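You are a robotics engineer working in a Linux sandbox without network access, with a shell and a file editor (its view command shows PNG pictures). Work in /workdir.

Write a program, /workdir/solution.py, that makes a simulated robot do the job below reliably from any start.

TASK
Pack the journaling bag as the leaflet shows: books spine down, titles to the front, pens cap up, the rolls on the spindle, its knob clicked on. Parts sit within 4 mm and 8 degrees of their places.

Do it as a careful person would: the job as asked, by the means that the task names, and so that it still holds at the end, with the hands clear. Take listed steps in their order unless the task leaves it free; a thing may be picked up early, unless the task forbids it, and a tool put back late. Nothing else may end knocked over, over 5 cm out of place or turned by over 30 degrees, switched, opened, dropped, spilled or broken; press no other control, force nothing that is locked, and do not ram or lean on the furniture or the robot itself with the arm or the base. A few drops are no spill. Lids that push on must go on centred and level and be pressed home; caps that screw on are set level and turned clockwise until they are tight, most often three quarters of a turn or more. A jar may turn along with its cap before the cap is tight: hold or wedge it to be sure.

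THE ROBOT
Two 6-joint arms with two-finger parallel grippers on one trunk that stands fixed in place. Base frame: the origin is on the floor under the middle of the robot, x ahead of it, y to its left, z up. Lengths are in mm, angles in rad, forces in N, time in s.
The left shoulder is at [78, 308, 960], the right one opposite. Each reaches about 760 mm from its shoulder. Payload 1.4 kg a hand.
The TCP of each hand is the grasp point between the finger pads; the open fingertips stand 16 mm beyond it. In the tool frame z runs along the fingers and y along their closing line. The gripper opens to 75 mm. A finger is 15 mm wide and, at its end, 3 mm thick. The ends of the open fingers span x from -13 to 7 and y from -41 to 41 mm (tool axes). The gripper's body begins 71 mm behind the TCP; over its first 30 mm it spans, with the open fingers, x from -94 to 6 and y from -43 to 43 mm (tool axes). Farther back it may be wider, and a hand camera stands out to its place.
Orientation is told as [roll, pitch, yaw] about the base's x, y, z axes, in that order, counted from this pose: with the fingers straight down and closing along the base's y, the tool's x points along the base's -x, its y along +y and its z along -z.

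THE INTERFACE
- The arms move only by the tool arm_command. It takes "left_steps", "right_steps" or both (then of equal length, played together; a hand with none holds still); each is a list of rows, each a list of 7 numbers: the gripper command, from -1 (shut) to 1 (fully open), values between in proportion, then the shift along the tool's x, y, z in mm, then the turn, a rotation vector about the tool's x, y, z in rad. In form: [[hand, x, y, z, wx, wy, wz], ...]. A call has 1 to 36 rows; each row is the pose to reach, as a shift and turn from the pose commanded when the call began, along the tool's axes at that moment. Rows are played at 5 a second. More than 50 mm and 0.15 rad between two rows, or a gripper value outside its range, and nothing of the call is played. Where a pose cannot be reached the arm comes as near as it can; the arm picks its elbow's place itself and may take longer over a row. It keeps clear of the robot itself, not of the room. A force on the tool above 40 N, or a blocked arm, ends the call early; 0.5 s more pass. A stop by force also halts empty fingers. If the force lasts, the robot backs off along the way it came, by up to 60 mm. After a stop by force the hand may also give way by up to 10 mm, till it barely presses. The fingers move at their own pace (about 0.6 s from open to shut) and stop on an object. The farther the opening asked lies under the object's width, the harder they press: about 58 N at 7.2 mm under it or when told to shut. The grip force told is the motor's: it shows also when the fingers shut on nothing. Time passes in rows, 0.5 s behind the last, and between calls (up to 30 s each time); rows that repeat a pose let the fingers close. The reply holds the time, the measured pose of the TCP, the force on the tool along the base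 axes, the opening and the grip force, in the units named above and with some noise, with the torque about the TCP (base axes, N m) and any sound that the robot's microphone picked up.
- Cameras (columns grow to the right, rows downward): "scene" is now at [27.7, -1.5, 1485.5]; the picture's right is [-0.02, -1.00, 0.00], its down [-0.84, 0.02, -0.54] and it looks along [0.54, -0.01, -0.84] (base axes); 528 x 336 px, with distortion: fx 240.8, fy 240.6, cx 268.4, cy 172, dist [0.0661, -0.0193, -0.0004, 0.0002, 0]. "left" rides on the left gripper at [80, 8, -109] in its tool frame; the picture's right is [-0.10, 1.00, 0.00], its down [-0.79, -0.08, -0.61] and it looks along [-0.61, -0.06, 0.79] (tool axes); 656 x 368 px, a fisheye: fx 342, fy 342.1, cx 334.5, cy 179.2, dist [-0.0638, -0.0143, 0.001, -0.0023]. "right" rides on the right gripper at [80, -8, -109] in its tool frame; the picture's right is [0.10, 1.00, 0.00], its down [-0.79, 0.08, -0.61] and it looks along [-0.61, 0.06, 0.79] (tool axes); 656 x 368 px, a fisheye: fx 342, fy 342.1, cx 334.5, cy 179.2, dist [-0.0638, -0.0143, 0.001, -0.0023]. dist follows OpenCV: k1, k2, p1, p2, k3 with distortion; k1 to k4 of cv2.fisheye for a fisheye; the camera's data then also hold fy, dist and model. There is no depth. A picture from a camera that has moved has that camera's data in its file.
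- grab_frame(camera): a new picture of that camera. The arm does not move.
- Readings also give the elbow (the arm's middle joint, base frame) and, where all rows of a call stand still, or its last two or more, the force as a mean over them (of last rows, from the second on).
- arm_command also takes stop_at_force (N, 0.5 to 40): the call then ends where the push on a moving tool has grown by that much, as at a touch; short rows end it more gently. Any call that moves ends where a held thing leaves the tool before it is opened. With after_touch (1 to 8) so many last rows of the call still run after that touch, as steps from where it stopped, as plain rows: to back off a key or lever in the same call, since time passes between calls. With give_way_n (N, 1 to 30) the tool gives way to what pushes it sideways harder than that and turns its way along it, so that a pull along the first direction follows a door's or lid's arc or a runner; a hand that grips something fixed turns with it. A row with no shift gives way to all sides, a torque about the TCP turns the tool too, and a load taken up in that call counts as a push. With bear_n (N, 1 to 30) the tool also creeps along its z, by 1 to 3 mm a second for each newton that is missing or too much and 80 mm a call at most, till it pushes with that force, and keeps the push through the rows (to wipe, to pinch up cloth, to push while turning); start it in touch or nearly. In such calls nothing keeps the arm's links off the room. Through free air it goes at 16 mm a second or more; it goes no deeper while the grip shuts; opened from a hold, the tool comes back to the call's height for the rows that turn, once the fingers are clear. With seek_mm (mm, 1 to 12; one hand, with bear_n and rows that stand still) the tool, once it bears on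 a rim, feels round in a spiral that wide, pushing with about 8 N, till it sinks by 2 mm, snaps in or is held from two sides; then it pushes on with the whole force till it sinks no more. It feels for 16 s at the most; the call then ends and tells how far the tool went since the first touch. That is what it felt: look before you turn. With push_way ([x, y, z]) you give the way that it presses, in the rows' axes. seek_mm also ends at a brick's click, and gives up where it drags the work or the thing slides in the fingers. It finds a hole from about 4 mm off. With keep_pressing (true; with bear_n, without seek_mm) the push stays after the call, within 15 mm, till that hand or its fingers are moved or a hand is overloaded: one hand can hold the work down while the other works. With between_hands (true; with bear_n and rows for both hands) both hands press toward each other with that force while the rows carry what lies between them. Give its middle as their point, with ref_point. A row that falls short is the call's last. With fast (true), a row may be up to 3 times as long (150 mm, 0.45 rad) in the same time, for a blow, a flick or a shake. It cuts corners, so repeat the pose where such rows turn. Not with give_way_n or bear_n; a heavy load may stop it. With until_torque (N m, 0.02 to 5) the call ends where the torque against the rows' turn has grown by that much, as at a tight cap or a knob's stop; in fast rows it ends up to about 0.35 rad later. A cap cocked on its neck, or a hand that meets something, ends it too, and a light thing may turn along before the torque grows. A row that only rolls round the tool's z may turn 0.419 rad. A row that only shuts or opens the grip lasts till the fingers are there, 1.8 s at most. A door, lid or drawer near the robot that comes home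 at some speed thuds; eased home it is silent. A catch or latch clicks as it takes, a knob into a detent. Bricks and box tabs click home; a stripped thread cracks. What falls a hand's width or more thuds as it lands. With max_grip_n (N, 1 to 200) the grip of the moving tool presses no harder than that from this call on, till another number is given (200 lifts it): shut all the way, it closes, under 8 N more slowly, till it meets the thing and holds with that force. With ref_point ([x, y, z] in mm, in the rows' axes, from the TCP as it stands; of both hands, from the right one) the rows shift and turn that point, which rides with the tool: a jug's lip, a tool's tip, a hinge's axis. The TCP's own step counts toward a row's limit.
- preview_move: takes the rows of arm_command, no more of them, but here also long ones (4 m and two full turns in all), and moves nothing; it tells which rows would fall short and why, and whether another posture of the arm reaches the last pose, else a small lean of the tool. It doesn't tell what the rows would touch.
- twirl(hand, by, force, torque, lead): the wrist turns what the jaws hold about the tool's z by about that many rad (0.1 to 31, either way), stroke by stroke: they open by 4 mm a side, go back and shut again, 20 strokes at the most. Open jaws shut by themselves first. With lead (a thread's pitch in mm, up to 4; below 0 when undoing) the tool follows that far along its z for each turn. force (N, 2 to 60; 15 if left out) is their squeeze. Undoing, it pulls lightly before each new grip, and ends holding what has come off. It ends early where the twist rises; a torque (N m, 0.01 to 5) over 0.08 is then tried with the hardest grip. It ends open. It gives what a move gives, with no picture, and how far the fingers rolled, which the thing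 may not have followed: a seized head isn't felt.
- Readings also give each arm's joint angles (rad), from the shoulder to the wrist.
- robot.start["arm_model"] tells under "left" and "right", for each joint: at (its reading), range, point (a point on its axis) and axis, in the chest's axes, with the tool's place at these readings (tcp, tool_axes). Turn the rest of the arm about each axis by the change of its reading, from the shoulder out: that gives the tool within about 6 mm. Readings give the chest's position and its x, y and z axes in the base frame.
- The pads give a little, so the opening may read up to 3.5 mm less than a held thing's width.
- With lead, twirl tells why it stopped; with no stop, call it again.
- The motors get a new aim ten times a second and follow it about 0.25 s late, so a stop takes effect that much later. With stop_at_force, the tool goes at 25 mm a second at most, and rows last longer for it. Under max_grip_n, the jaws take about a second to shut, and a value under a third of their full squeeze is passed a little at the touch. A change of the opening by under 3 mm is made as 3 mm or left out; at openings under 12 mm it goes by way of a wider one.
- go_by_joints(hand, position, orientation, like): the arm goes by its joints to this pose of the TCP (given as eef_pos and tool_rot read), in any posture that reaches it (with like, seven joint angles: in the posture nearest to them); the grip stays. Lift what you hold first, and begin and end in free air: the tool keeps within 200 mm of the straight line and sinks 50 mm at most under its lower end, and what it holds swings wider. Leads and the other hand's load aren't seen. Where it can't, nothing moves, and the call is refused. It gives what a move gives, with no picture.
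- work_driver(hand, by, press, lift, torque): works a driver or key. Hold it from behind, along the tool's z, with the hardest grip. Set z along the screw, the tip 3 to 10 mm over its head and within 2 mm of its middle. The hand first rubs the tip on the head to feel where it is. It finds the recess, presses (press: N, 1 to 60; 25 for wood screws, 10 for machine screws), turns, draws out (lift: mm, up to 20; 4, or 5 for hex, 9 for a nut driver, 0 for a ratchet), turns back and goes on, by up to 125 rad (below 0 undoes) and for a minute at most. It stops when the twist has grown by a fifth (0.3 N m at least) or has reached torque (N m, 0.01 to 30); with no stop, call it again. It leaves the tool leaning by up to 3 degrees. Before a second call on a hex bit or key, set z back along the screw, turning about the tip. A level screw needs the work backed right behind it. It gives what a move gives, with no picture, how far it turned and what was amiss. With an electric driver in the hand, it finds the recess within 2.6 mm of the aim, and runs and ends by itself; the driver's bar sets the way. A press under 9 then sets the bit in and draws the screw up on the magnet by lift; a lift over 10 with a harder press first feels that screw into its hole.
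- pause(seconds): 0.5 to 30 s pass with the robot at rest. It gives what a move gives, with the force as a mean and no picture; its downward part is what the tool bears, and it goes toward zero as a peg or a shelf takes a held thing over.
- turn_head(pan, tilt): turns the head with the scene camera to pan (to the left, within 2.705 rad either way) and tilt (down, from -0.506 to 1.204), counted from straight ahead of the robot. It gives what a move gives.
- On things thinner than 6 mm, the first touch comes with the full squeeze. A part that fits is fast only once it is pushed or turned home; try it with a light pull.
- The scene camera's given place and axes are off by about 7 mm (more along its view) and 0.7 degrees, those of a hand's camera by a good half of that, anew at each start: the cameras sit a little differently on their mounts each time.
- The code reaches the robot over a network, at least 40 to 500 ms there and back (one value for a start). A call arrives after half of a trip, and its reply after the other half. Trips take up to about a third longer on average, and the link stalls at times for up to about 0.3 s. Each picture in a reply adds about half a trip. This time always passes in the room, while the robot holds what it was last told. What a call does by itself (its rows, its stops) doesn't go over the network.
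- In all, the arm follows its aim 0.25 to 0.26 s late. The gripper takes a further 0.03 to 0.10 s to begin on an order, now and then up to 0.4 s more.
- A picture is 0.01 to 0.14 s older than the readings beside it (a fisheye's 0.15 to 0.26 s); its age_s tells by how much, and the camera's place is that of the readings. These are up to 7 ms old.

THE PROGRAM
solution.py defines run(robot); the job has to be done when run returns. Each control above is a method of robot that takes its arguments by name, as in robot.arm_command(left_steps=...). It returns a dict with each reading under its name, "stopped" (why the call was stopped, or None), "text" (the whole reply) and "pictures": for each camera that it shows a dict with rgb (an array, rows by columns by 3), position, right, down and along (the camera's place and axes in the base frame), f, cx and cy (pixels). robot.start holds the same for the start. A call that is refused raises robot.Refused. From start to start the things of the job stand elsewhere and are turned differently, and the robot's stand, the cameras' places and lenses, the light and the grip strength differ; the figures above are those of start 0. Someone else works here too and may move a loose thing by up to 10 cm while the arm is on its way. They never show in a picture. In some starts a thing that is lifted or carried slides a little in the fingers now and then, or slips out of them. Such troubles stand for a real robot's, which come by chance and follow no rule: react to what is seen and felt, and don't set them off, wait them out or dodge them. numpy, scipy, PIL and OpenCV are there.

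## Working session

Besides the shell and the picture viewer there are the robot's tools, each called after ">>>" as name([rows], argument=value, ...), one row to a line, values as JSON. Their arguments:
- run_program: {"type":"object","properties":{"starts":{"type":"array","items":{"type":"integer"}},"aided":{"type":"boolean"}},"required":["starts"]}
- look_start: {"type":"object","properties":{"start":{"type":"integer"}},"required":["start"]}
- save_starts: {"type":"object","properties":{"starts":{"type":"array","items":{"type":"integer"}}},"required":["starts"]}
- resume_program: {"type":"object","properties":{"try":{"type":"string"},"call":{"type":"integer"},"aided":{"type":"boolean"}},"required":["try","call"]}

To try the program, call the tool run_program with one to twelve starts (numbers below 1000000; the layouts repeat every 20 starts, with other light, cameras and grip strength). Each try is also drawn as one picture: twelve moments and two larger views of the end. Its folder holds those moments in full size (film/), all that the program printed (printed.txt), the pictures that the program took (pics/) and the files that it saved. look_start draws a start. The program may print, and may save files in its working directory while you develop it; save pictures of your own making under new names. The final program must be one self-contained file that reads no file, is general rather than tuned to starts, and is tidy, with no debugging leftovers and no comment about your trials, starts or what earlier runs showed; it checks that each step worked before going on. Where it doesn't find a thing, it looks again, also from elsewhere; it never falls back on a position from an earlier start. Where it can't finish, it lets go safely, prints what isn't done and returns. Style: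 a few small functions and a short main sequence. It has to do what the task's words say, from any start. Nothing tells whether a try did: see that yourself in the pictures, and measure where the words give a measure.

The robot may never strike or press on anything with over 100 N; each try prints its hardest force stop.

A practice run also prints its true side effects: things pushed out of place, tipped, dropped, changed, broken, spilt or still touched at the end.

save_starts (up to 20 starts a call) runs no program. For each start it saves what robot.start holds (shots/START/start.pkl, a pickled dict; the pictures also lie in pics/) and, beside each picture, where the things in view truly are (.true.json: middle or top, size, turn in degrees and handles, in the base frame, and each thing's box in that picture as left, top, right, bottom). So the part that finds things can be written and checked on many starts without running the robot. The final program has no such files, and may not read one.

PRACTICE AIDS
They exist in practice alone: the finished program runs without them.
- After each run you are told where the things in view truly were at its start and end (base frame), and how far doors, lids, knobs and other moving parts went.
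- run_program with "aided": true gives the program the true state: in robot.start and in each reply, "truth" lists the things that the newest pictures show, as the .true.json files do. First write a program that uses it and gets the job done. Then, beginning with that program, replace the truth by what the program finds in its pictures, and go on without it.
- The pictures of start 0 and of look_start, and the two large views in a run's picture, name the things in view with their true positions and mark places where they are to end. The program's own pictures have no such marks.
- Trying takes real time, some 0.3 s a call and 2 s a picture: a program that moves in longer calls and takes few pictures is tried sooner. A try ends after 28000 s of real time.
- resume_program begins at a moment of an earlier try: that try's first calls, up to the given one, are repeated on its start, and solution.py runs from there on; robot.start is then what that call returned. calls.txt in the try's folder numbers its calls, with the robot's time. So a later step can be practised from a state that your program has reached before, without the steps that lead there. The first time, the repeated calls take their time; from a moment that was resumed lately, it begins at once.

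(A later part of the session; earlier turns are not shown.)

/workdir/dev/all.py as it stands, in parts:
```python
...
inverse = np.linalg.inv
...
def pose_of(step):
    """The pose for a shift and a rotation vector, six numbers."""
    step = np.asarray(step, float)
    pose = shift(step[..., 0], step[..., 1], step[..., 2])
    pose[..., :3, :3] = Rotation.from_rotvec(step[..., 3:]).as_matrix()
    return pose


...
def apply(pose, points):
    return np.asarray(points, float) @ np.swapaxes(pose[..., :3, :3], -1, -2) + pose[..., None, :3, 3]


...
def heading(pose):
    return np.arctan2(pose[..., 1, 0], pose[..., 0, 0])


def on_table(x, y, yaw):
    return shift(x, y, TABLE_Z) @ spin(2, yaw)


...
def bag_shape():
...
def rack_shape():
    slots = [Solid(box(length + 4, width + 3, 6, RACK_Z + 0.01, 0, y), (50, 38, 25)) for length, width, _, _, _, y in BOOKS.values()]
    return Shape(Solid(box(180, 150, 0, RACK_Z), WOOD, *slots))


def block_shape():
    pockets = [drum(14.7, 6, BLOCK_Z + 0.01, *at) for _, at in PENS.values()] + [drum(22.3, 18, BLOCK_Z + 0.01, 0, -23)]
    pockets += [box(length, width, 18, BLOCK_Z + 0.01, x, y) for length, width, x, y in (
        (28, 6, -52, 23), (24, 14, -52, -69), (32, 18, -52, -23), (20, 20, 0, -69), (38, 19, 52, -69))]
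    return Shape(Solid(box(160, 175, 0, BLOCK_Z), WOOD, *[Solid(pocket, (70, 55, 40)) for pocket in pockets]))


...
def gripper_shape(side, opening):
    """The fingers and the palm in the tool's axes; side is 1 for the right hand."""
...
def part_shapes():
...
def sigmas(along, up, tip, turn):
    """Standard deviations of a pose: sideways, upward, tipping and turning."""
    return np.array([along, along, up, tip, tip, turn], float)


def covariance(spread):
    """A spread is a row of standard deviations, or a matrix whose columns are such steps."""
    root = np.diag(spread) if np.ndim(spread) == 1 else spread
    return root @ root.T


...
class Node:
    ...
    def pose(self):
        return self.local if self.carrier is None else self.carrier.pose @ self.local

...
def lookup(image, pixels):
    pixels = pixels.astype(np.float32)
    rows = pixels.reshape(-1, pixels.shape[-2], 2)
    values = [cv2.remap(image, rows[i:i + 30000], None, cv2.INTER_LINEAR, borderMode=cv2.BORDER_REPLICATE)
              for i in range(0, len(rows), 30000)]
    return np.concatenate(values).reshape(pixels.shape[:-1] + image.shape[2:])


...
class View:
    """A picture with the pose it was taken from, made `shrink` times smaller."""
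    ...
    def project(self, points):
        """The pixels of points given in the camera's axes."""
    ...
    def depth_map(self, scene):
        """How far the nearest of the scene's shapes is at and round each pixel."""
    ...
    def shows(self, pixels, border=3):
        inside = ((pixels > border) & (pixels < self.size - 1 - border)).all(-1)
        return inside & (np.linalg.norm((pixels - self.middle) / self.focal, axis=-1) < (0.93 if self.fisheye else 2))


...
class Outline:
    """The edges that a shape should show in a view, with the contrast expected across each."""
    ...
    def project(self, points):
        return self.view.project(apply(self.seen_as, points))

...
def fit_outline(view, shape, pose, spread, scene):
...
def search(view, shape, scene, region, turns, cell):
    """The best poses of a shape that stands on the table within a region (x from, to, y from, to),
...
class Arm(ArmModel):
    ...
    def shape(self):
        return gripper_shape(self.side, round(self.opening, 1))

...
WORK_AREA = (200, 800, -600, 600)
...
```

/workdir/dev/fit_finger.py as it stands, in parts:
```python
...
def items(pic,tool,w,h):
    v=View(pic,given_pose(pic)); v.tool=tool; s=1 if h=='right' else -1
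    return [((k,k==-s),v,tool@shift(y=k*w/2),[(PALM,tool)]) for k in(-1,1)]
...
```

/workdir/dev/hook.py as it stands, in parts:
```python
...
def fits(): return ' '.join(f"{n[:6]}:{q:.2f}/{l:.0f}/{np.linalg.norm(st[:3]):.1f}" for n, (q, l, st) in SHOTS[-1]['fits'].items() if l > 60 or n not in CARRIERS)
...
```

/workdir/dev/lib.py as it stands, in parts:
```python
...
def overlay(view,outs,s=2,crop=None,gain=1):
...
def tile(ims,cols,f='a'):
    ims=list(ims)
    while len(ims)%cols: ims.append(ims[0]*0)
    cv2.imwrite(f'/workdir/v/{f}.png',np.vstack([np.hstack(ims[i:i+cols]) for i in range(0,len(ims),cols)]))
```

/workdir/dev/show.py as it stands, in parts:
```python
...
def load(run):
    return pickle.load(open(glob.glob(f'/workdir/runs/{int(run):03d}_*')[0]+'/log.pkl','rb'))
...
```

```bash
cd /workdir; cat dev/build.sh dev/hook.py dev/fake.py dev/t2.py dev/show.py dev/lib.py dev/txt.py dev/t.py
```

```text
#!/bin/bash
# build.sh [experiment.py] : dev build of solution.py
cd /workdir; cat src/p[0-9]*.py dev/hook.py ${1:+dev/$1} > solution.py; python -c "compile(open('solution.py').read(),'s','exec')"


# ================================================================ development hook
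import pickle, time, traceback, sys, os
np.set_printoptions(suppress=True, linewidth=170, precision=1)
LOG = []; REAL = {}
NOTES = open('notes.txt', 'w') if 'run_path' in __name__ else sys.stdout
def say(*a): print(f'[{len(LOG)}]', *a, flush=True, file=NOTES)
class Spy:
    def __init__(s, robot): s.r, s.start, s.Refused = robot, robot.start, robot.Refused
    def __getattr__(s, name):
        if name.startswith('__'): raise AttributeError(name)
        def call(**kw):
            t0 = time.time(); r = getattr(s.r, name)(**kw); REAL[name] = REAL.get(name, 0) + time.time() - t0
            slim = dict(r)
            if 'pictures' in r: slim['pictures'] = {k: {**p, 'rgb': cv2.imencode('.png', np.asarray(p['rgb']))[1]} for k, p in r['pictures'].items()}
            if 'sound' in r and r['sound']: say('SOUND', r['sound'])
            LOG.append((name, kw, slim)); s.last = r
            if r.get('stopped'): say('STOPPED', r['stopped'])
            return r
        return call
    def __reduce__(s): return (int, (0,))
def wrap(owner, name, after):
    old = getattr(owner, name) if not isinstance(owner, dict) else owner[name]
    def new(*a, **k):
        r = old(*a, **k); after(r, *a, **k); return r
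    setattr(owner, name, new) if not isinstance(owner, dict) else owner.__setitem__(name, new)
SHOTS = []
def after_track(fit, room, view, camera, thing, doubt):
    if not SHOTS or SHOTS[-1]['call'] != len(LOG): SHOTS.append(dict(call=len(LOG), fits={}))
    s = SHOTS[-1]; s['fits'][thing.name] = (fit.quality, fit.length, fit.step)
    s['camera'] = camera.pose; s['poses'] = {t.name: t.pose for t in room.known()}; s['arms'] = [(a.side, a.opening, a.pose) for a in room.arms]
wrap(Room, 'track', after_track)
def fits(): return ' '.join(f"{n[:6]}:{q:.2f}/{l:.0f}/{np.linalg.norm(st[:3]):.1f}" for n, (q, l, st) in SHOTS[-1]['fits'].items() if l > 60 or n not in CARRIERS)
wrap(Room, 'look', lambda r, room, arm, *p: say('look', arm.name[0], fits()))
def register():
    import types
    m = types.ModuleType('<run_path>'); m.__dict__.update(globals()); sys.modules['<run_path>'] = m
def checkpoint(room, tag):
    if 'run_path' in __name__: register(); pickle.dump(room, open(f'ck_{len(LOG)}.pkl', 'wb')); say('checkpoint', tag)
def restore(robot, run, call):
    import glob
    register(); room = pickle.load(open(glob.glob(f'/workdir/runs/{run:03d}_*')[0] + f'/ck_{call}.pkl', 'rb'))
    room.robot = robot; LOG.extend([None] * call)
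    for a in room.arms: a.robot = robot
    return room
_run = run
def run(robot):
    spy = Spy(robot); t0 = time.time()
    try: globals().get('experiment', _run)(spy)
    except BaseException: traceback.print_exc(file=sys.stdout)
    print(f'end real {time.time() - t0:.0f}s cpu {time.process_time():.0f}s rss {__import__("resource").getrusage(0).ru_maxrss // 1000}', {k: round(v) for k, v in REAL.items()})
    if 'run_path' in __name__: pickle.dump(dict(start=robot.start, log=LOG, shots=SHOTS), open('log.pkl', 'wb'))
# a purely kinematic robot with perfect sight, for checking the logic
from lib import *
NAMES={'journaling bag':'bag','book rack':'rack','pen block':'block'}
class Fake:
    Refused=Exception
    def __init__(s,n):
        s.start=pickle.load(open(f'/workdir/shots/{n}/start.pkl','rb')); s.state=dict(s.start); s.cmd={}; s.calls=0; s.rows=0
        for a in ('left','right'):
            p=shift(*s.start[a+'_eef_pos']); p[:3,:3]=Rotation.from_euler('xyz',s.start[a+'_tool_rot']).as_matrix(); s.cmd[a]=p@DOWN
        s.state.update(stopped=None,text=''); s.width=0
    def arm_command(s,left_steps=None,right_steps=None,**k):
        a,rows=('left',left_steps) if left_steps else ('right',right_steps); rows=np.array(rows); s.calls+=1; s.rows+=len(rows)
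        P=s.cmd[a]@pose_of(rows[:,1:]); Q=np.concatenate([s.cmd[a][None],P]); d=step_of(inverse(Q[:-1])@Q[1:])
        assert len(rows)<=36 and np.linalg.norm(d[:,:3],axis=1).max()<50 and np.linalg.norm(d[:,3:],axis=1).max()<.15, d
        s.cmd[a]=P[-1]; s.state[a+'_eef_pos']=P[-1][:3,3]; s.state[a+'_tool_rot']=Rotation.from_matrix((P[-1]@DOWN)[:3,:3]).as_euler('xyz')
        s.state[a+'_gripper_width']=max((rows[-1,0]+1)*37.5,s.width if rows[-1,0]==-1 else 0)
        return dict(s.state)
    def turn_head(s,**k): pass
from fake import *
import types
exec(open('e3.py').read()); say=lambda *a:None
m=types.ModuleType('<run_path>'); m.__dict__.update(globals()); sys.modules['<run_path>']=m
old=pickle.load(open(glob.glob('/workdir/runs/014_start22/ck_*.pkl')[0],'rb'))
R=Fake(2); room=Room(R); room.floor=0; room.look=lambda *a:None
for n,t in old.things.items():
    if t.found: room.things[n].put(t.local,np.zeros(6),t.carrier and room.things[t.carrier.name])
say=print
for name in ('ticket album','paste stick'):
    part,place=room.things[name],leaflet()[name]; plan=plan_move(room,part,place); R.width=plan.width; take(room,part,plan); insert(room,plan.arm,part,place)
# show.py run cols scale call.. [-n] : pictures of a logged run with the fitted outlines
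from lib import *
SH={'bag':bag_shape(),'rack':rack_shape(),'block':block_shape()}|part_shapes()
def load(run):
    return pickle.load(open(glob.glob(f'/workdir/runs/{int(run):03d}_*')[0]+'/log.pkl','rb'))
def picture(D,call):
    p=dict(list(D['log'][call-1-D.get('first',0)][2]['pictures'].values())[0]); p['rgb']=cv2.imdecode(p['rgb'],1); return p
def shot(D,call): return [s for s in D['shots'] if s['call']==call][-1]
def outlines(D,call,names=None):
    s=shot(D,call); v=View(picture(D,call),s['camera']); hands=[(gripper_shape(a,round(w,1)),p) for a,w,p in s['arms']]
    sc={n:(SH[n],p) for n,p in s['poses'].items()}
    return v,[Outline(v,*sc[n],hands+[x for k,x in sc.items() if k!=n],2000) for n in names or s['fits'] if n in sc]
if __name__=='__main__':
    a=[x for x in sys.argv[1:] if x[0]!='-']; D=load(a[0]); ims=[]
    calls=list(map(int,a[3:])) or [s['call'] for s in D['shots']]
    for c in calls:
        try: v,o=outlines(D,c)
        except IndexError: p=picture(D,c); v,o=View(p,given_pose(p)),[]
        im=overlay(v,[] if '-n' in sys.argv else o,max(float(a[2]),1),gain=1.3); im=cv2.resize(np.ascontiguousarray(im),(int(656*float(a[2])),int(368*float(a[2]))),interpolation=cv2.INTER_AREA)
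        cv2.putText(im,str(c),(4,16),0,.55,(0,255,255),1); ims.append(im)
    tile(ims,int(a[1]))
import glob,pickle,json,time,sys
exec(compile(''.join(open(f).read() for f in sorted(glob.glob('/workdir/src/p[0-9]*.py'))),'/workdir/dev/all.py','exec'))
open('/workdir/dev/all.py','w').write(''.join(open(f).read() for f in sorted(glob.glob('/workdir/src/p[0-9]*.py'))))
np.set_printoptions(suppress=True,linewidth=170,precision=2)
def truth(s):
    T=[]
    for f in glob.glob(f'/workdir/shots/{s}/pics/*.true.json'):
        L=json.load(open(f))['things']
        if len(L)>len(T): T=L
    return T
def overlay(view,outs,s=2,crop=None,gain=1):
    im=cv2.resize(np.clip(view.picture['rgb'][...,::-1]*float(gain),0,255).astype(np.uint8),None,fx=s,fy=s,interpolation=cv2.INTER_CUBIC)
    k=im.shape[1]/view.size[0]
    for o in outs:
        if len(o.pixels)==0: continue
        d,l=o.match(np.zeros(6),2.)
        for p,a,b in zip(o.pixels,d,l):
            c=(0,255,0) if b>.3 and abs(a)<.7 else (0,255,255) if b>.3 else (0,0,255)
            cv2.circle(im,tuple(((p+.5)*k-.5).round().astype(int)),0 if s<2 else 1,c,-1)
    if crop is not None:
        (x,y),w=crop; im=cv2.getRectSubPix(im,(int(w*s),int(w*s)),(float(x*s),float(y*s)))
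    return im[::-1,::-1] if view.fisheye else im
def tile(ims,cols,f='a'):
    ims=list(ims)
    while len(ims)%cols: ims.append(ims[0]*0)
    cv2.imwrite(f'/workdir/v/{f}.png',np.vstack([np.hstack(ims[i:i+cols]) for i in range(0,len(ims),cols)]))
# txt.py run start : unusual lines of the replies
import pickle,sys,glob
D=pickle.load(open(f'/workdir/runs/{int(sys.argv[1]):03d}_start{sys.argv[2]}/log.pkl','rb'))
std=('time_s','left_','right_','chest','head pan','left joints allow','right joints allow')
for i,e in enumerate(D['log'],1):
    if e is None or e[0]=='grab_frame': continue
    L=[l for l in e[2]['text'].split('\n') if l.strip() and not l.startswith(std)]
    if L: print(i,e[0],' | '.join(L)[:420])
# t.py run start from to : commanded against read joints
from jm import *
D=pickle.load(open(f'/workdir/runs/{int(sys.argv[1]):03d}_start{sys.argv[2]}/log.pkl','rb'))
cmd={a:rd(D['start'],a) for a in ('left','right')}
np.set_printoptions(precision=2)
for i,(w,k,r) in enumerate(D['log'],1):
    if w!='arm_command': continue
    a='left' if 'left_steps' in k else 'right'; s=1 if a=='right' else -1
    rows=cmd[a]@pose_of(np.array(k[a+'_steps'])[:,1:]); cmd[a]=rows[-1]; q=backward(s,rows); got=backward(s,rd(r,a))
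    lag=(q[-1]-got)*1e3
    if int(sys.argv[3])<=i<=int(sys.argv[4]): print(i,a[0],len(rows),'cmd',q[-1,:5],'lag',lag.round().astype(int),'pos',np.round(r[a+'_eef_pos']).astype(int),'d',(cmd[a]-rd(r,a))[:3,3].round().astype(int),'F',np.round(r[a+'_force']).astype(int))
    if r['stopped']: cmd[a]=rd(r,a)
```

```bash
cd /workdir; cat dev/mont.py; ls runs/015_start28 runs/015_start28/film | head -40; python - <<'E'
import cv2,glob,numpy as np
ims=[]
for s in (0,3,7,9,14,15):
    f=sorted(glob.glob(f'/workdir/shots/{s}/pics/*scene*.png'))[0]; im=cv2.imread(f); cv2.putText(im,str(s),(4,16),0,.6,(0,255,255),2); ims.append(im)
cv2.imwrite('/workdir/v/a.png',np.vstack([np.hstack(ims[:3]),np.hstack(ims[3:])]))
E
```

```text
import sys,glob,cv2,numpy as np
# mont.py out cols scale files...  (hand pictures are turned upright)
out,cols,sc=sys.argv[1],int(sys.argv[2]),float(sys.argv[3])
ims=[]
for f in sys.argv[4:]:
    im=cv2.imread(f)
    if f.endswith(('left.png','right.png')): im=im[::-1,::-1]
    im=cv2.resize(im,None,fx=sc,fy=sc,interpolation=cv2.INTER_CUBIC if sc>1 else cv2.INTER_AREA)
    cv2.putText(im,f.split('/')[-1][:-4],(4,16),0,0.55,(0,255,255),1)
    ims.append(im)
H=max(i.shape[0] for i in ims);W=max(i.shape[1] for i in ims)
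ims=[cv2.copyMakeBorder(i,0,H-i.shape[0],0,W-i.shape[1],0) for i in ims]
while len(ims)%cols: ims.append(ims[0]*0)
cv2.imwrite(out,np.vstack([np.hstack(ims[i:i+cols]) for i in range(0,len(ims),cols)]))
runs/015_start28:
calls.txt
ck_44.pkl
film
film.png
log.pkl
notes.txt
pics
printed.txt
solution.py

runs/015_start28/film:
00_0s.png
01_39s.png
02_66s.png
03_108s.png
04_144s.png
05_180s.png
06_226s.png
07_281s.png
08_351s.png
09_489s.png
10_605s.png
11_718s.png
```

View /workdir/v/a.png

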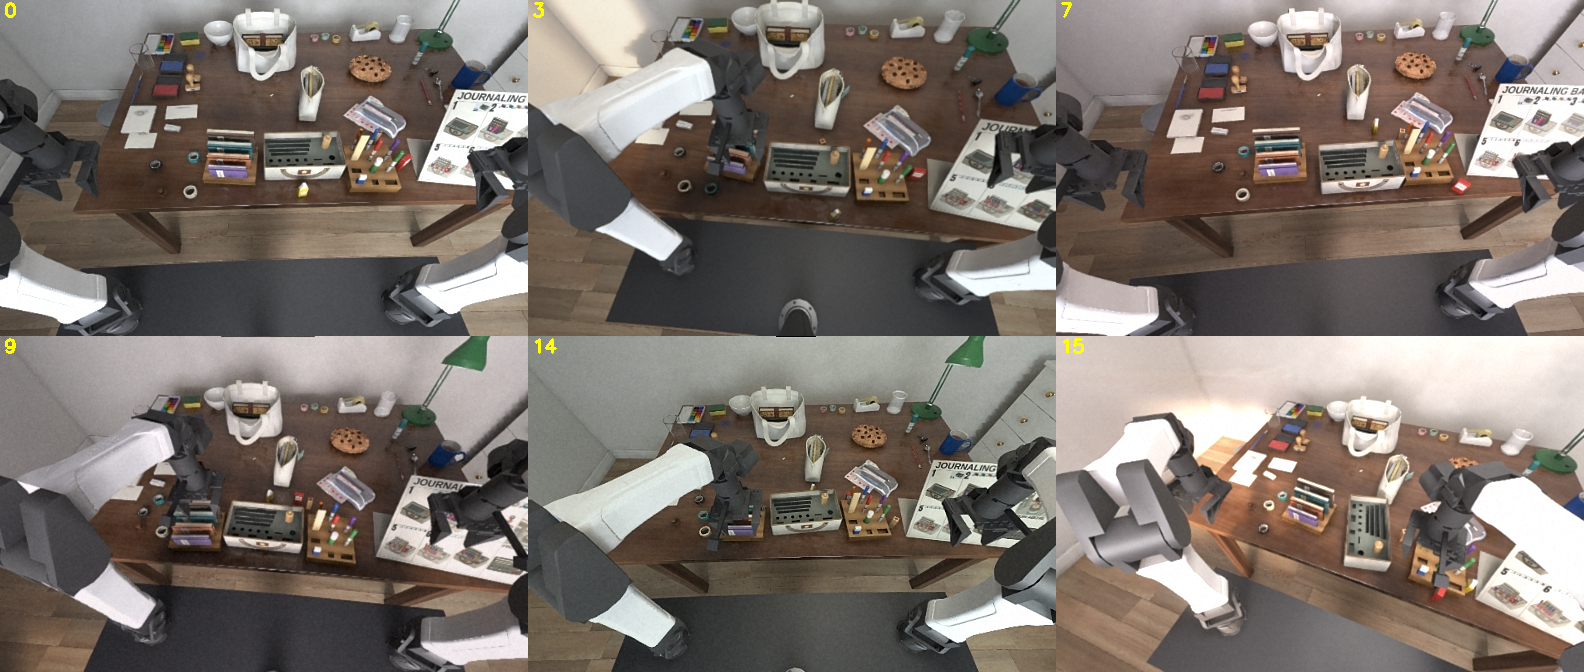

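```bash
cd /workdir/dev; export OMP_NUM_THREADS=1 OPENBLAS_NUM_THREADS=1; cat > sv.py <<'E'
# survey data of runs 14/15
from lib import *
SH={'bag':bag_shape(),'rack':rack_shape(),'block':block_shape()}|part_shapes()
def survey(d):
    D=pickle.load(open(d+'/log.pkl','rb')); last=int(glob.glob(d+'/ck_*.pkl')[0].split('_')[-1][:-4]); V=[]
    for s in D['shots']:
        if s['call']>last: break
        p=dict(list(D['log'][s['call']-1][2]['pictures'].values())[0]); p['rgb']=cv2.imdecode(p['rgb'],1)
        V.append((s,p))
    T={}
    for e in [(0,0,D['start'])]+D['log'][:last]:
        for t in e[2].get('truth',[]) if e else []:
            T.setdefault(t['name'] if 'name' in t else t,t)
    return V,T,D
DIRS=sorted(glob.glob('/workdir/runs/01[45]_*'))
if __name__=='__main__':
    for d in DIRS:
        V,T,D=survey(d); print(d[-11:],len(V),len(T))
        if d==DIRS[0] or d==DIRS[-1]:
            for k,t in T.items(): print('  ',str(t)[:200])
E
python sv.py
```

```text
014_start20 21 12
   {'name': 'journaling bag', 'centre': [530.0, -145.0, 805.0], 'size': [270.0, 150.0, 111.0], 'yaw': -90.0, 'tilt': 0, 'foot_top_z': [750.0, 861.0]}
   {'name': 'ticket album', 'centre': [462.0, 110.0, 796.0], 'size': [125.0, 10.0, 80.0], 'yaw': -95.0, 'tilt': 0, 'foot_top_z': [756.0, 836.0]}
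   {'name': 'pocket diary', 'centre': [499.0, 106.0, 802.0], 'size': [140.0, 12.0, 92.0], 'yaw': -95.0, 'tilt': 0, 'foot_top_z': [756.0, 848.0]}
   {'name': 'sketchbook', 'centre': [537.0, 103.0, 808.0], 'size': [148.0, 14.0, 105.0], 'yaw': -95.0, 'tilt': 0, 'foot_top_z': [756.0, 861.0]}
   {'name': 'travel journal', 'centre': [575.0, 100.0, 816.0], 'size': [160.0, 16.0, 120.0], 'yaw': -95.0, 'tilt': 0, 'foot_top_z': [756.0, 876.0]}
   {'name': 'felt pen', 'centre': [509.0, -382.0, 823.0], 'size': [13.0, 13.0, 135.0], 'yaw': -92.0, 'tilt': 0, 'foot_top_z': [756.0, 891.0]}
   {'name': 'short ruler', 'centre': [515.0, -330.0, 831.0], 'size': [26.0, 4.0, 150.0], 'yaw': -92.0, 'tilt': 3, 'foot_top_z': [756.0, 906.0]}
   {'name': 'paste stick', 'centre': [463.0, -380.0, 810.0], 'size': [20.0, 20.0, 85.0], 'yaw': -92.0, 'tilt': 0, 'foot_top_z': [768.0, 853.0]}
   {'name': 'sleeved eraser', 'centre': [419.0, -327.0, 798.0], 'size': [22.0, 12.0, 60.0], 'yaw': -92.0, 'tilt': 0, 'foot_top_z': [768.0, 828.0]}
   {'name': 'correction roller', 'centre': [397.0, -137.0, 786.0], 'size': [30.0, 16.0, 72.0], 'yaw': 100.0, 'tilt': 0, 'foot_top_z': [750.0, 822.0]}
   {'name': 'peg stamp', 'centre': [615.0, -437.0, 780.0], 'size': [18.0, 18.0, 61.0], 'yaw': 148.0, 'tilt': 0, 'foot_top_z': [750.0, 811.0]}
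   {'name': 'small ink pad', 'centre': [502.0, -504.0, 777.0], 'size': [36.0, 17.0, 54.0], 'yaw': 123.0, 'tilt': 0, 'foot_top_z': [750.0, 804.0]}
014_start21 21 12
014_start22 21 12
014_start23 21 12
014_start24 21 12
014_start25 21 12
014_start26 21 12
014_start27 21 12
015_start28 21 12
015_start29 21 12
015_start30 21 12
015_start31 21 12
015_start32 21 12
015_start34 21 12
015_start35 21 12
   {'name': 'journaling bag', 'centre': [490.0, 37.0, 805.0], 'size': [270.0, 150.0, 111.0], 'yaw': -167.0, 'tilt': 0, 'foot_top_z': [750.0, 861.0]}
   {'name': 'ticket album', 'centre': [456.0, 285.0, 796.0], 'size': [125.0, 10.0, 80.0], 'yaw': -95.0, 'tilt': 0, 'foot_top_z': [756.0, 836.0]}
   {'name': 'pocket diary', 'centre': [494.0, 281.0, 802.0], 'size': [140.0, 12.0, 92.0], 'yaw': -95.0, 'tilt': 0, 'foot_top_z': [756.0, 848.0]}
   {'name': 'sketchbook', 'centre': [532.0, 278.0, 808.0], 'size': [148.0, 14.0, 105.0], 'yaw': -95.0, 'tilt': 0, 'foot_top_z': [756.0, 861.0]}
   {'name': 'travel journal', 'centre': [570.0, 275.0, 816.0], 'size': [160.0, 16.0, 120.0], 'yaw': -95.0, 'tilt': 0, 'foot_top_z': [756.0, 876.0]}
   {'name': 'felt pen', 'centre': [486.0, -223.0, 823.0], 'size': [13.0, 13.0, 135.0], 'yaw': -93.0, 'tilt': 0, 'foot_top_z': [756.0, 891.0]}
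   {'name': 'short ruler', 'centre': [493.0, -171.0, 831.0], 'size': [26.0, 4.0, 150.0], 'yaw': -93.0, 'tilt': 3, 'foot_top_z': [756.0, 906.0]}
   {'name': 'paste stick', 'centre': [440.0, -220.0, 810.0], 'size': [20.0, 20.0, 85.0], 'yaw': -93.0, 'tilt': 0, 'foot_top_z': [768.0, 853.0]}
   {'name': 'sleeved eraser', 'centre': [397.0, -166.0, 798.0], 'size': [22.0, 12.0, 60.0], 'yaw': -93.0, 'tilt': 0, 'foot_top_z': [768.0, 828.0]}
   {'name': 'correction roller', 'centre': [411.0, -310.0, 786.0], 'size': [30.0, 16.0, 72.0], 'yaw': 179.0, 'tilt': 0, 'foot_top_z': [750.0, 822.0]}
   {'name': 'peg stamp', 'centre': [524.0, -95.0, 780.0], 'size': [18.0, 18.0, 61.0], 'yaw': -63.0, 'tilt': 0, 'foot_top_z': [750.0, 811.0]}
   {'name': 'small ink pad', 'centre': [354.0, -226.0, 777.0], 'size': [36.0, 17.0, 54.0], 'yaw': 160.0, 'tilt': 0, 'foot_top_z': [750.0, 804.0]}
```

```bash
cd /workdir/dev; export OMP_NUM_THREADS=1 OPENBLAS_NUM_THREADS=1; cat > s1.py <<'E'
from sv import *
TN={'correction roller':'correction roller','peg stamp':'peg stamp','ink pad':'small ink pad'}
d=DIRS[int(sys.argv[1])]; V,T,D=survey(d)
final=V[-1][0]['poses']
for name in ['teal roll','black roll','knob','peg stamp','ink pad','correction roller']:
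    sh=SH[name]; turns=[0] if sh.round else np.radians(np.arange(0,90 if name=='peg stamp' else 180,22.5)); t0=time.time(); out=[]
    for s,p in V[1:]:
        v=View(p,s['camera'],int(sys.argv[2])); scene=[(gripper_shape(a,round(w,1)),q) for a,w,q in s['arms']]+[(SH[n],q) for n,q in s['poses'].items()]
        r=search(v,sh,scene,WORK_AREA,turns,int(sys.argv[3]))
        if r: out.append((r[0][0],r[0][1][0,3],r[0][1][1,3]))
    print(name,T.get(TN.get(name),{}).get('centre'),f'{time.time()-t0:.0f}s',' '.join(f'{a:.2f}@{x:.0f},{y:.0f}' for a,x,y in sorted(out)[::-1][:9]))
E
(python s1.py 0 1 100 > /tmp/o1 & python s1.py 0 2 100 > /tmp/o2; wait); cat /tmp/o1 /tmp/o2
```

```text
teal roll None 8s 0.50@560,249 0.45@559,249 0.44@559,249 0.42@559,249 0.38@526,374 0.37@737,-589 0.36@411,241 0.35@627,477 0.34@411,244
black roll None 7s 0.51@526,370 0.50@524,376 0.48@524,379 0.46@523,377 0.45@526,376 0.44@525,375 0.43@526,382 0.37@742,-589 0.33@790,-535
knob None 4s 0.45@400,-116 0.42@400,-138 0.41@389,-165 0.40@390,-138 0.40@409,-122 0.40@409,-121 0.38@421,329 0.38@517,326 0.37@400,-117
peg stamp [615.0, -437.0, 780.0] 14s 0.42@605,-438 0.39@607,-439 0.38@609,-438 0.37@612,-438 0.35@609,-441 0.34@400,-147 0.33@619,-435 0.32@231,-72 0.31@400,-129
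ink pad [502.0, -504.0, 777.0] 30s 0.48@500,-500 0.42@498,-507 0.38@492,-497 0.32@509,-500 0.28@789,-296 0.28@562,244 0.28@461,-396 0.26@400,-135 0.25@740,390
correction roller [397.0, -137.0, 786.0] 27s 0.48@400,-135 0.45@392,-141 0.45@392,-142 0.43@400,-136 0.42@400,-135 0.42@400,-136 0.41@402,-137 0.38@395,-138 0.31@491,41
teal roll None 2s 0.45@525,375 0.45@563,247 0.43@560,250 0.43@560,245 0.42@400,246 0.42@614,-586 0.41@417,244 0.41@525,375 0.41@531,385
black roll None 2s 0.54@525,375 0.49@523,377 0.49@523,377 0.45@525,375 0.43@525,380 0.43@526,379 0.41@400,246 0.40@614,-586 0.39@400,-100
knob None 2s 0.46@400,-112 0.44@389,-174 0.43@400,-117 0.41@409,-150 0.41@409,-122 0.41@381,95 0.41@744,-150 0.40@406,-118 0.38@706,-424
peg stamp [615.0, -437.0, 780.0] 5s 0.41@610,-435 0.39@618,-455 0.38@612,-438 0.36@610,-443 0.35@394,-131 0.34@384,-153 0.33@315,-110 0.33@244,-88 0.31@494,-500
ink pad [502.0, -504.0, 777.0] 9s 0.53@500,-500 0.46@495,-500 0.44@495,-505 0.33@494,-488 0.31@552,235 0.29@633,400 0.29@464,-250 0.28@500,-500 0.27@733,387
correction roller [397.0, -137.0, 786.0] 9s 0.53@394,-139 0.52@400,-139 0.49@400,-138 0.48@400,-138 0.47@400,-135 0.45@400,-135 0.45@395,-142 0.41@435,243 0.38@395,-140
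```

```bash
cd /workdir/dev; export OMP_NUM_THREADS=1 OPENBLAS_NUM_THREADS=1; cat > s2.py <<'E'
from sv import *
TN={'correction roller':'correction roller','peg stamp':'peg stamp','ink pad':'small ink pad'}
def verify(views,shape,pose,known):
    spread=sigmas(6,1,0.005,0 if shape.round else 0.2); fits=[]
    order=sorted(views,key=lambda v:-Outline(v,shape,pose,v.hands+known,most=60).length)[:5]
    for v in order:
        f=fit_outline(v,shape,pose,covariance(spread),v.hands+known); fits.append(f)
        if f.quality>0.45 and f.length>60:
            p=pose@pose_of(f.step); pose=on_table(*p[:2,3],heading(p)); spread=sigmas(3,1,0.005,0 if shape.round else 0.06)
    L=np.array([f.length for f in fits]); q=np.array([f.quality for f in fits])
    return (q@L)/(L.sum()+60),pose,L.sum()
for d in DIRS[int(sys.argv[1])::2]:
  V,T,D=survey(d); views=[]
  for s,p in V[1:]:
    v=View(p,s['camera']); v.hands=[(gripper_shape(a,round(w,1)),q) for a,w,q in s['arms']]; views.append(v)
  known=[(SH[n],q) for n,q in V[-1][0]['poses'].items()]; print(d[-7:]); res={}
  for name in ['correction roller','ink pad','peg stamp','cream roll','teal roll','black roll','knob']:
    sh=SH[name]; turns=[0] if sh.round else np.radians(np.arange(0,90 if name=='peg stamp' else 180,30)); t0=time.time(); out=[]
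    for v in views:
        c=View(v.picture,v.pose,1 if name=='knob' else 2)
        out+=search(c,sh,v.hands+known,WORK_AREA,turns,100)[:4]
    out.sort(key=lambda e:-e[0]); cl=[]
    for a,p in out:
        if min([np.linalg.norm(p[:2,3]-q[:2,3]) for q in cl],default=99)>15: cl.append(p)
    t1=time.time(); R=sorted([verify(views,sh,p,known)+(i,) for i,p in enumerate(cl[:12])],key=lambda e:-e[0])
    known.append((sh,R[0][1])); res[name]=R[0][1]; t=T.get(TN.get(name))
    print(f'  {name[:6]:6} {t1-t0:.0f}+{time.time()-t1:.0f}s',' '.join(f'{a:.2f}@{p[0,3]:.0f},{p[1,3]:.0f}#{i}' for a,p,l,i in R[:3]),'' if not t else f"err {np.linalg.norm(R[0][1][:2,3]-t['centre'][:2]):.0f} {(np.degrees(heading(R[0][1]))-t['yaw']+45)%(90 if name=='peg stamp' else 180)-45:.0f}",flush=True)
  pickle.dump(res,open(d+'/loose.pkl','wb'))
E
(python s2.py 0 > /tmp/o1 & python s2.py 1 > /tmp/o2; wait); cat /tmp/o1 /tmp/o2
```

```text
start20
  correc 7+2s 0.42@394,-139#0 0.20@445,45#7 0.20@456,61#11 err 3 -2
  ink pa 7+1s 0.44@498,-505#0 0.43@497,-505#1 0.24@514,-514#4 err 4 -4
  peg st 3+1s 0.40@611,-440#0 0.37@611,-440#1 0.24@406,-124#6 err 5 2
  cream  2+1s 0.39@410,241#0 0.25@525,375#3 0.18@771,-514#11 
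  teal r 2+1s 0.45@560,250#1 0.30@412,238#3 0.26@525,375#0 
  black  2+1s 0.45@524,375#0 0.23@574,253#5 0.19@769,-546#11 
  knob   4+1s 0.23@421,329#2 0.21@409,-122#1 0.21@400,-135#10 
start22
  correc 7+2s 0.35@344,-410#0 0.20@327,-227#3 0.20@427,-50#5 err 2 -1
  ink pa 7+1s 0.39@279,-365#0 0.33@267,-400#3 0.19@267,-358#2 err 4 4
  peg st 4+1s 0.40@529,-23#3 0.19@325,140#4 0.19@333,-405#0 err 4 3
  cream  2+1s 0.48@331,373#0 0.23@440,490#2 0.22@437,379#9 
  teal r 2+1s 0.35@437,379#0 0.30@332,375#5 0.26@436,500#2 
  black  2+1s 0.45@436,483#0 0.45@436,484#1 0.26@334,376#10 
  knob   4+1s 0.26@372,-600#4 0.26@283,-330#6 0.24@362,-588#2 
start24
  correc 7+2s 0.40@346,-194#10 0.40@346,-195#0 0.19@390,300#4 err 6 -4
  ink pa 7+1s 0.44@330,-248#0 0.41@330,-248#4 0.21@330,-200#1 err 5 0
  peg st 4+1s 0.47@339,-109#3 0.46@339,-109#0 0.46@339,-110#10 err 5 -0
  cream  2+1s 0.45@392,396#0 0.22@484,416#9 0.21@558,442#8 
  teal r 2+1s 0.37@479,416#0 0.26@386,400#1 0.23@558,442#2 
  black  2+1s 0.45@555,439#0 0.22@786,-329#1 0.22@800,-343#4 
  knob   4+1s 0.25@428,-567#2 0.24@432,-541#5 0.23@492,536#11 
start26
  correc 7+2s 0.44@307,-153#0 0.25@317,283#1 0.20@352,74#2 err 5 1
  ink pa 7+2s 0.44@346,-404#1 0.43@346,-404#0 0.20@357,65#2 err 5 -3
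  peg st 4+1s 0.44@527,-201#0 0.25@300,-286#1 0.24@306,261#10 err 8 -3
  cream  2+1s 0.50@371,383#0 0.22@506,353#1 0.16@757,-379#2 
  teal r 2+1s 0.35@500,354#0 0.24@483,433#5 0.15@740,-360#11 
  black  2+1s 0.46@481,431#0 0.23@500,354#2 0.22@736,-364#1 
  knob   4+1s 0.38@300,370#2 0.27@357,-600#5 0.25@361,-558#7 
start28
  correc 6+1s 0.41@507,-351#0 0.18@483,-130#10 0.16@325,-475#6 err 11 -1
  ink pa 6+1s 0.50@274,-514#1 0.47@275,-515#0 0.17@388,-44#7 err 10 2
  peg st 3+1s 0.28@264,-250#4 0.21@293,64#1 0.20@391,200#0 err 10 17
  cream  2+1s 0.46@345,281#0 0.21@437,274#11 0.19@746,-485#1 
  teal r 2+1s 0.39@431,278#1 0.28@345,283#0 0.27@467,367#10 
  black  2+1s 0.45@469,359#0 0.22@729,-479#2 0.21@347,280#1 
  knob   3+1s 0.28@288,35#6 0.25@608,-181#7 0.24@271,-481#2 
start30
  correc 6+1s 0.42@590,-209#0 0.24@452,-429#5 0.19@477,150#6 err 3 6
  ink pa 6+1s 0.53@384,-512#2 0.53@384,-513#0 0.53@384,-513#1 err 2 1
  peg st 3+1s 0.36@347,-322#3 0.32@342,-321#5 0.25@355,127#1 err 3 -1
  cream  2+1s 0.50@461,274#0 0.25@479,364#4 0.23@557,186#3 
  teal r 2+1s 0.35@556,162#4 0.33@553,166#1 0.29@479,357#0 
  black  2+1s 0.46@477,353#0 0.22@557,179#1 0.21@562,162#11 
  knob   3+1s 0.23@800,414#1 0.21@384,-157#5 0.20@392,-300#6 
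start32
  correc 6+1s 0.39@243,-235#0 0.18@295,195#11 0.18@281,-100#7 err 4 -9
  ink pa 6+1s 0.49@463,-194#0 0.26@476,-176#5 0.24@478,-206#3 err 3 1
  peg st 3+1s 0.30@226,-121#8 0.25@280,300#1 0.24@252,200#4 err 1 -23
  cream  2+1s 0.51@382,415#0 0.23@460,347#1 0.19@700,-338#7 
  teal r 2+1s 0.32@459,336#0 0.25@438,500#1 0.17@385,415#5 
  black  2+1s 0.43@437,504#0 0.25@462,354#1 0.23@473,340#5 
  knob   3+1s 0.31@255,183#5 0.25@271,-175#10 0.24@328,-567#2 
start35
  correc 6+1s 0.37@414,-302#0 0.26@350,56#7 0.24@396,-148#6 err 9 -3
  ink pa 6+1s 0.43@356,-217#1 0.43@355,-217#0 0.24@357,43#10 err 9 -2
  peg st 3+1s 0.43@523,-87#0 0.41@523,-87#1 0.35@526,-87#10 err 8 -2
  cream  2+1s 0.52@489,470#7 0.51@489,470#0 0.31@377,438#4 
  teal r 2+1s 0.34@561,439#0 0.32@544,444#6 0.29@489,468#4 
  black  2+1s 0.44@376,430#0 0.30@567,444#1 0.25@500,483#4 
  knob   3+1s 0.22@390,-538#9 0.22@462,538#6 0.20@429,-479#2 
start21
  correc 6+2s 0.43@516,-382#0 0.23@486,-271#4 0.22@381,-125#10 err 1 -2
  ink pa 7+2s 0.40@459,-405#0 0.34@461,-407#4 0.26@458,-406#3 err 1 -1
  peg st 3+1s 0.41@385,-134#0 0.32@383,-133#11 0.23@500,-382#3 err 7 1
  cream  2+1s 0.50@460,386#0 0.28@633,406#3 0.23@556,378#1 
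  teal r 2+1s 0.35@547,373#0 0.28@638,400#1 0.27@453,387#2 
  black  2+1s 0.43@636,405#0 0.24@469,381#5 0.21@456,386#2 
  knob   3+1s 0.31@449,307#8 0.28@477,-557#4 0.26@449,-554#1 
start23
  correc 7+2s 0.36@228,-89#0 0.27@295,-195#1 0.22@448,1#11 err 4 -8
  ink pa 7+1s 0.46@405,-356#8 0.45@407,-353#1 0.44@405,-356#0 err 7 4
  peg st 3+1s 0.33@487,-38#9 0.23@800,473#1 0.22@313,-161#7 err 2 -1
  cream  2+1s 0.43@296,427#0 0.26@300,327#3 0.25@300,343#1 
  teal r 2+1s 0.30@289,322#1 0.29@300,336#0 0.24@428,478#8 
  black  2+1s 0.44@428,478#0 0.25@777,446#4 0.23@309,336#5 
  knob   4+1s 0.26@311,-492#1 0.26@300,-538#4 0.24@234,-84#7 
start25
  correc 7+2s 0.41@278,-183#0 0.19@282,141#5 0.18@365,120#4 err 1 1
  ink pa 7+1s 0.49@507,-249#1 0.49@503,-248#0 0.20@258,-400#9 err 2 2
  peg st 4+1s 0.24@287,-187#2 0.21@800,418#0 0.19@340,305#11 err 207 37
  cream  2+1s 0.43@297,380#0 0.24@478,378#3 0.23@469,392#5 
  teal r 2+1s 0.31@469,385#0 0.23@425,492#3 0.16@700,-386#2 
  black  2+1s 0.42@423,489#0 0.23@783,383#10 0.22@469,392#4 
  knob   4+1s 0.26@272,-172#0 0.24@316,-600#1 0.23@263,197#6 
start27
  correc 6+2s 0.47@661,-265#0 0.30@426,-358#8 0.22@477,-450#1 err 8 -6
  ink pa 6+1s 0.52@385,-492#0 0.51@383,-493#2 0.51@381,-492#1 err 3 1
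  peg st 3+1s 0.40@611,-350#1 0.22@471,133#3 0.20@414,-400#4 err 6 -3
  cream  2+1s 0.51@421,230#0 0.25@539,322#4 0.23@606,241#1 
  teal r 2+1s 0.37@601,241#0 0.25@538,323#1 0.21@425,230#7 
  black  2+1s 0.45@531,324#0 0.23@600,242#5 0.21@612,231#9 
  knob   3+1s 0.27@498,237#1 0.24@663,-252#0 0.23@383,-443#3 
start29
  correc 7+2s 0.41@553,47#0 0.26@368,-227#11 0.19@438,152#10 err 4 -1
  ink pa 7+1s 0.48@561,-69#0 0.22@557,-57#2 0.19@546,-85#1 err 4 0
  peg st 3+1s 0.34@534,-111#0 0.31@533,-114#5 0.19@322,235#4 err 5 -0
  cream  2+1s 0.49@377,440#0 0.21@750,-300#7 0.21@525,525#3 
  teal r 2+1s 0.32@525,506#0 0.23@453,547#1 0.19@379,447#6 
  black  2+1s 0.42@455,546#0 0.21@379,447#6 0.21@743,-271#3 
  knob   3+1s 0.25@370,-496#0 0.24@362,-443#5 0.24@359,-420#2 
start31
  correc 6+1s 0.41@288,-334#0 0.24@465,-13#10 0.22@352,-243#3 err 6 17
  ink pa 6+1s 0.50@294,-179#0 0.49@295,-178#1 0.19@347,59#7 err 4 -1
  peg st 3+1s 0.39@303,-413#0 0.20@372,-367#9 0.20@800,354#7 err 5 1
  cream  2+1s 0.52@335,376#0 0.25@425,380#5 0.18@562,-423#6 
  teal r 2+1s 0.35@419,376#0 0.26@335,382#1 0.23@457,486#3 
  black  2+1s 0.43@458,486#0 0.25@338,381#2 0.22@736,-371#1 
  knob   3+1s 0.32@356,481#0 0.26@281,-300#2 0.25@368,-537#6 
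start34
  correc 6+1s 0.42@606,-94#0 0.21@390,-238#3 0.20@405,200#5 err 7 -5
  ink pa 6+1s 0.46@565,-254#0 0.25@568,-237#1 0.24@553,-268#3 err 6 -0
  peg st 3+1s 0.44@429,-404#0 0.22@400,284#11 0.22@388,241#4 err 10 -2
  cream  2+1s 0.50@430,347#0 0.23@506,376#2 0.20@773,-391#9 
  teal r 2+1s 0.39@507,375#0 0.27@588,412#2 0.27@600,400#11 
  black  2+1s 0.47@590,406#0 0.25@444,362#8 0.23@792,-400#4 
  knob   3+1s 0.28@482,468#4 0.25@400,-600#3 0.23@418,-600#0 
```

```bash
cd /workdir/dev; export OMP_NUM_THREADS=1 OPENBLAS_NUM_THREADS=1; cat > s3.py <<'E'
from sv import *
ims=[]
for st,names in (('26',['correction roller','ink pad','peg stamp','cream roll','teal roll','black roll','knob']),):
  d=[x for x in DIRS if x.endswith(st)][0]; V,T,D=survey(d); res=pickle.load(open(d+'/loose.pkl','rb')); views=[]
  for s,p in V[1:]:
    v=View(p,s['camera']); v.hands=[(gripper_shape(a,round(w,1)),q) for a,w,q in s['arms']]; views.append(v)
  known=[(SH[n],q) for n,q in V[-1][0]['poses'].items()]
  for name in names:
    sh,pose=SH[name],res[name]
    for v in sorted(views,key=lambda v:-Outline(v,sh,pose,v.hands+known,most=60).length)[:4]:
        f=fit_outline(v,sh,pose,covariance(sigmas(6,1,.005,0 if sh.round else .2)),v.hands+known); o=Outline(v,sh,pose@pose_of(f.step),v.hands+known)
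        c=o.pixels.mean(0)
        a=np.ascontiguousarray(overlay(v,[],2,(c,90),1.3)); b=np.ascontiguousarray(overlay(v,[o],2,(c,90),1.3)); cv2.putText(b,f'{f.quality:.2f}/{f.length:.0f}',(2,14),0,.5,(0,255,255),1); ims+=[a,b]
tile(ims,8)
E
python s3.py
```

```text
(no output)
```

View /workdir/v/a.png

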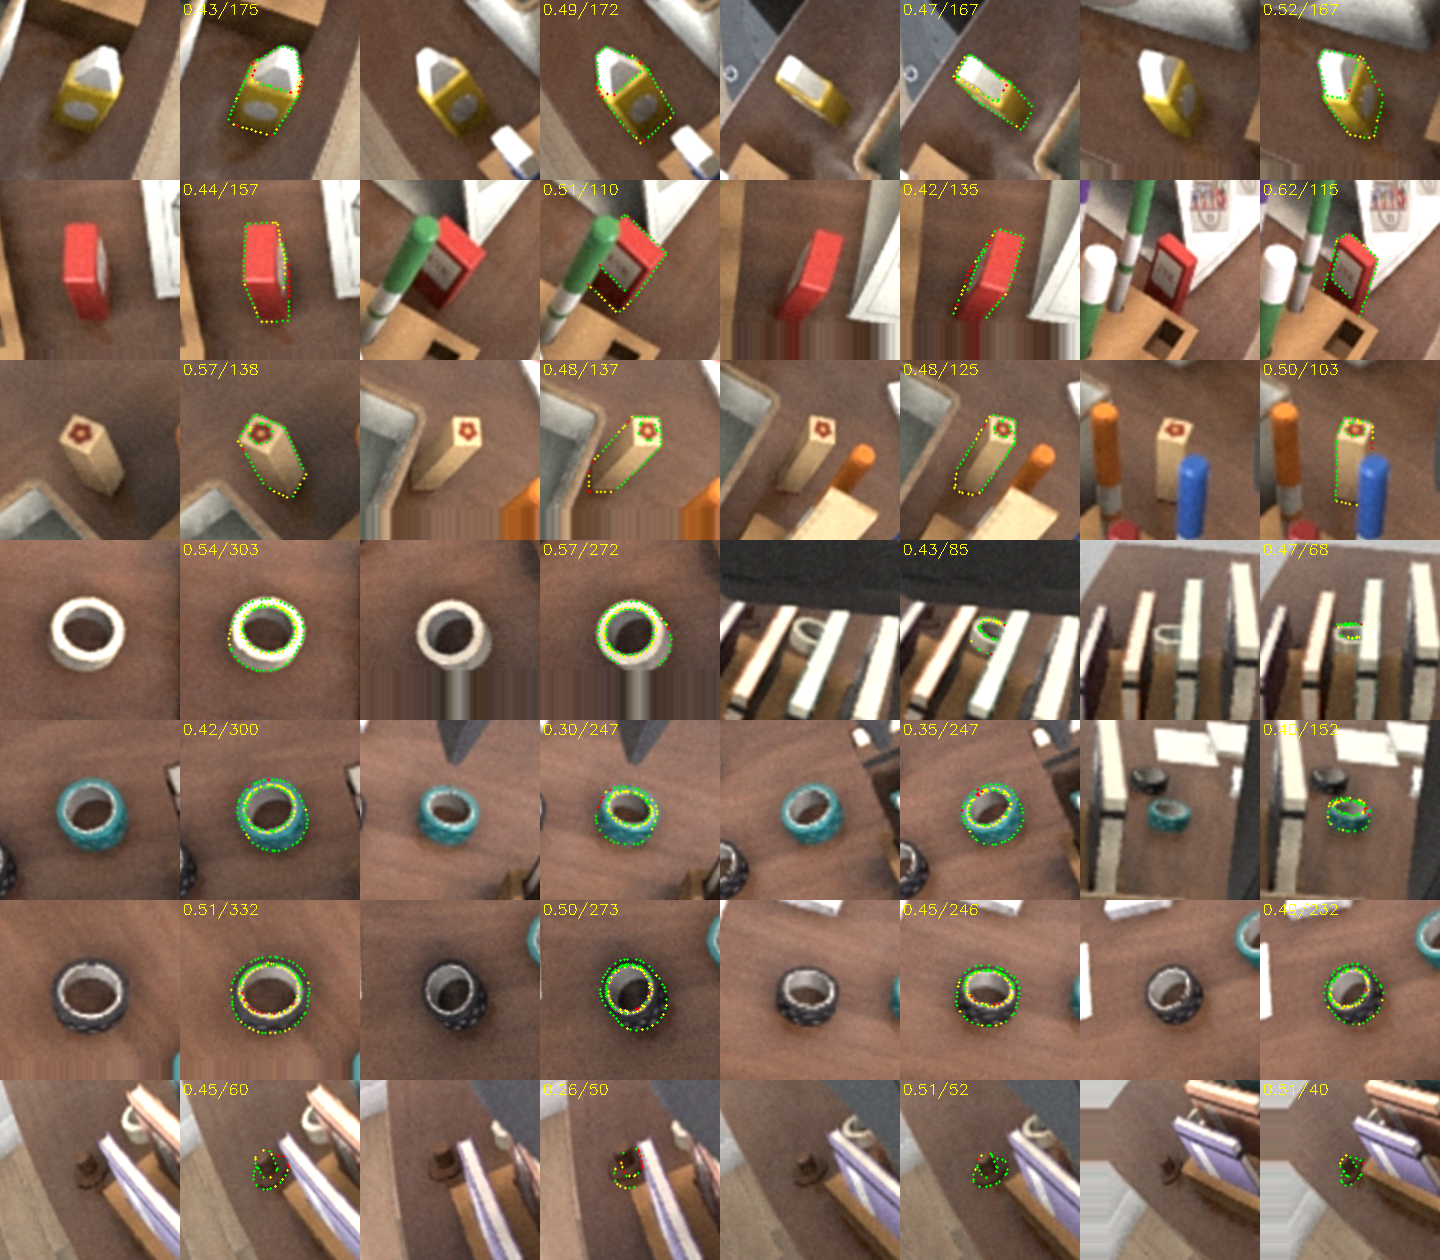

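```bash
cd /workdir/dev; export OMP_NUM_THREADS=1 OPENBLAS_NUM_THREADS=1; cat >> sv.py <<'E'
def views_of(d):
    V,T,D=survey(d); views=[]
    for s,p in V[1:]:
        v=View(p,s['camera']); v.hands=[(gripper_shape(a,round(w,1)),q) for a,w,q in s['arms']]; views.append(v)
    return views,{n:q for n,q in V[-1][0]['poses'].items()},T
E
cat > s4.py <<'E'
from sv import *
ims=[]
for d in DIRS:
    views,poses,T=views_of(d); known=[(SH[n],q) for n,q in poses.items()]
    g=np.stack(np.meshgrid(np.arange(620,180,-1.5),np.arange(680,200,-1.5)),-1)[...,::-1]; P=np.dstack([g,np.full(g.shape[:2],752.)])
    acc=np.zeros(P.shape); W=np.zeros(P.shape[:2])
    for v in views[:10]:
        c=apply(inverse(v.pose),P.reshape(-1,3)).reshape(P.shape); px=v.project(c); dist=np.linalg.norm(c,axis=-1)
        w=v.shows(px)*(lookup(v.depth_map(v.hands+known),px)>dist)*((v.pose[2,3]-750)/dist)**8/dist**4
        acc+=lookup(v.rgb,px)*w[...,None]; W+=w
    im=np.ascontiguousarray(np.clip(acc/(W[...,None]+1e-20)*1.5,0,255).astype(np.uint8)[...,::-1]); cv2.putText(im,d[-2:],(2,14),0,.5,(0,255,255),1); ims.append(im)
tile(ims,5)
E
python s4.py
```

```text
(no output)
```

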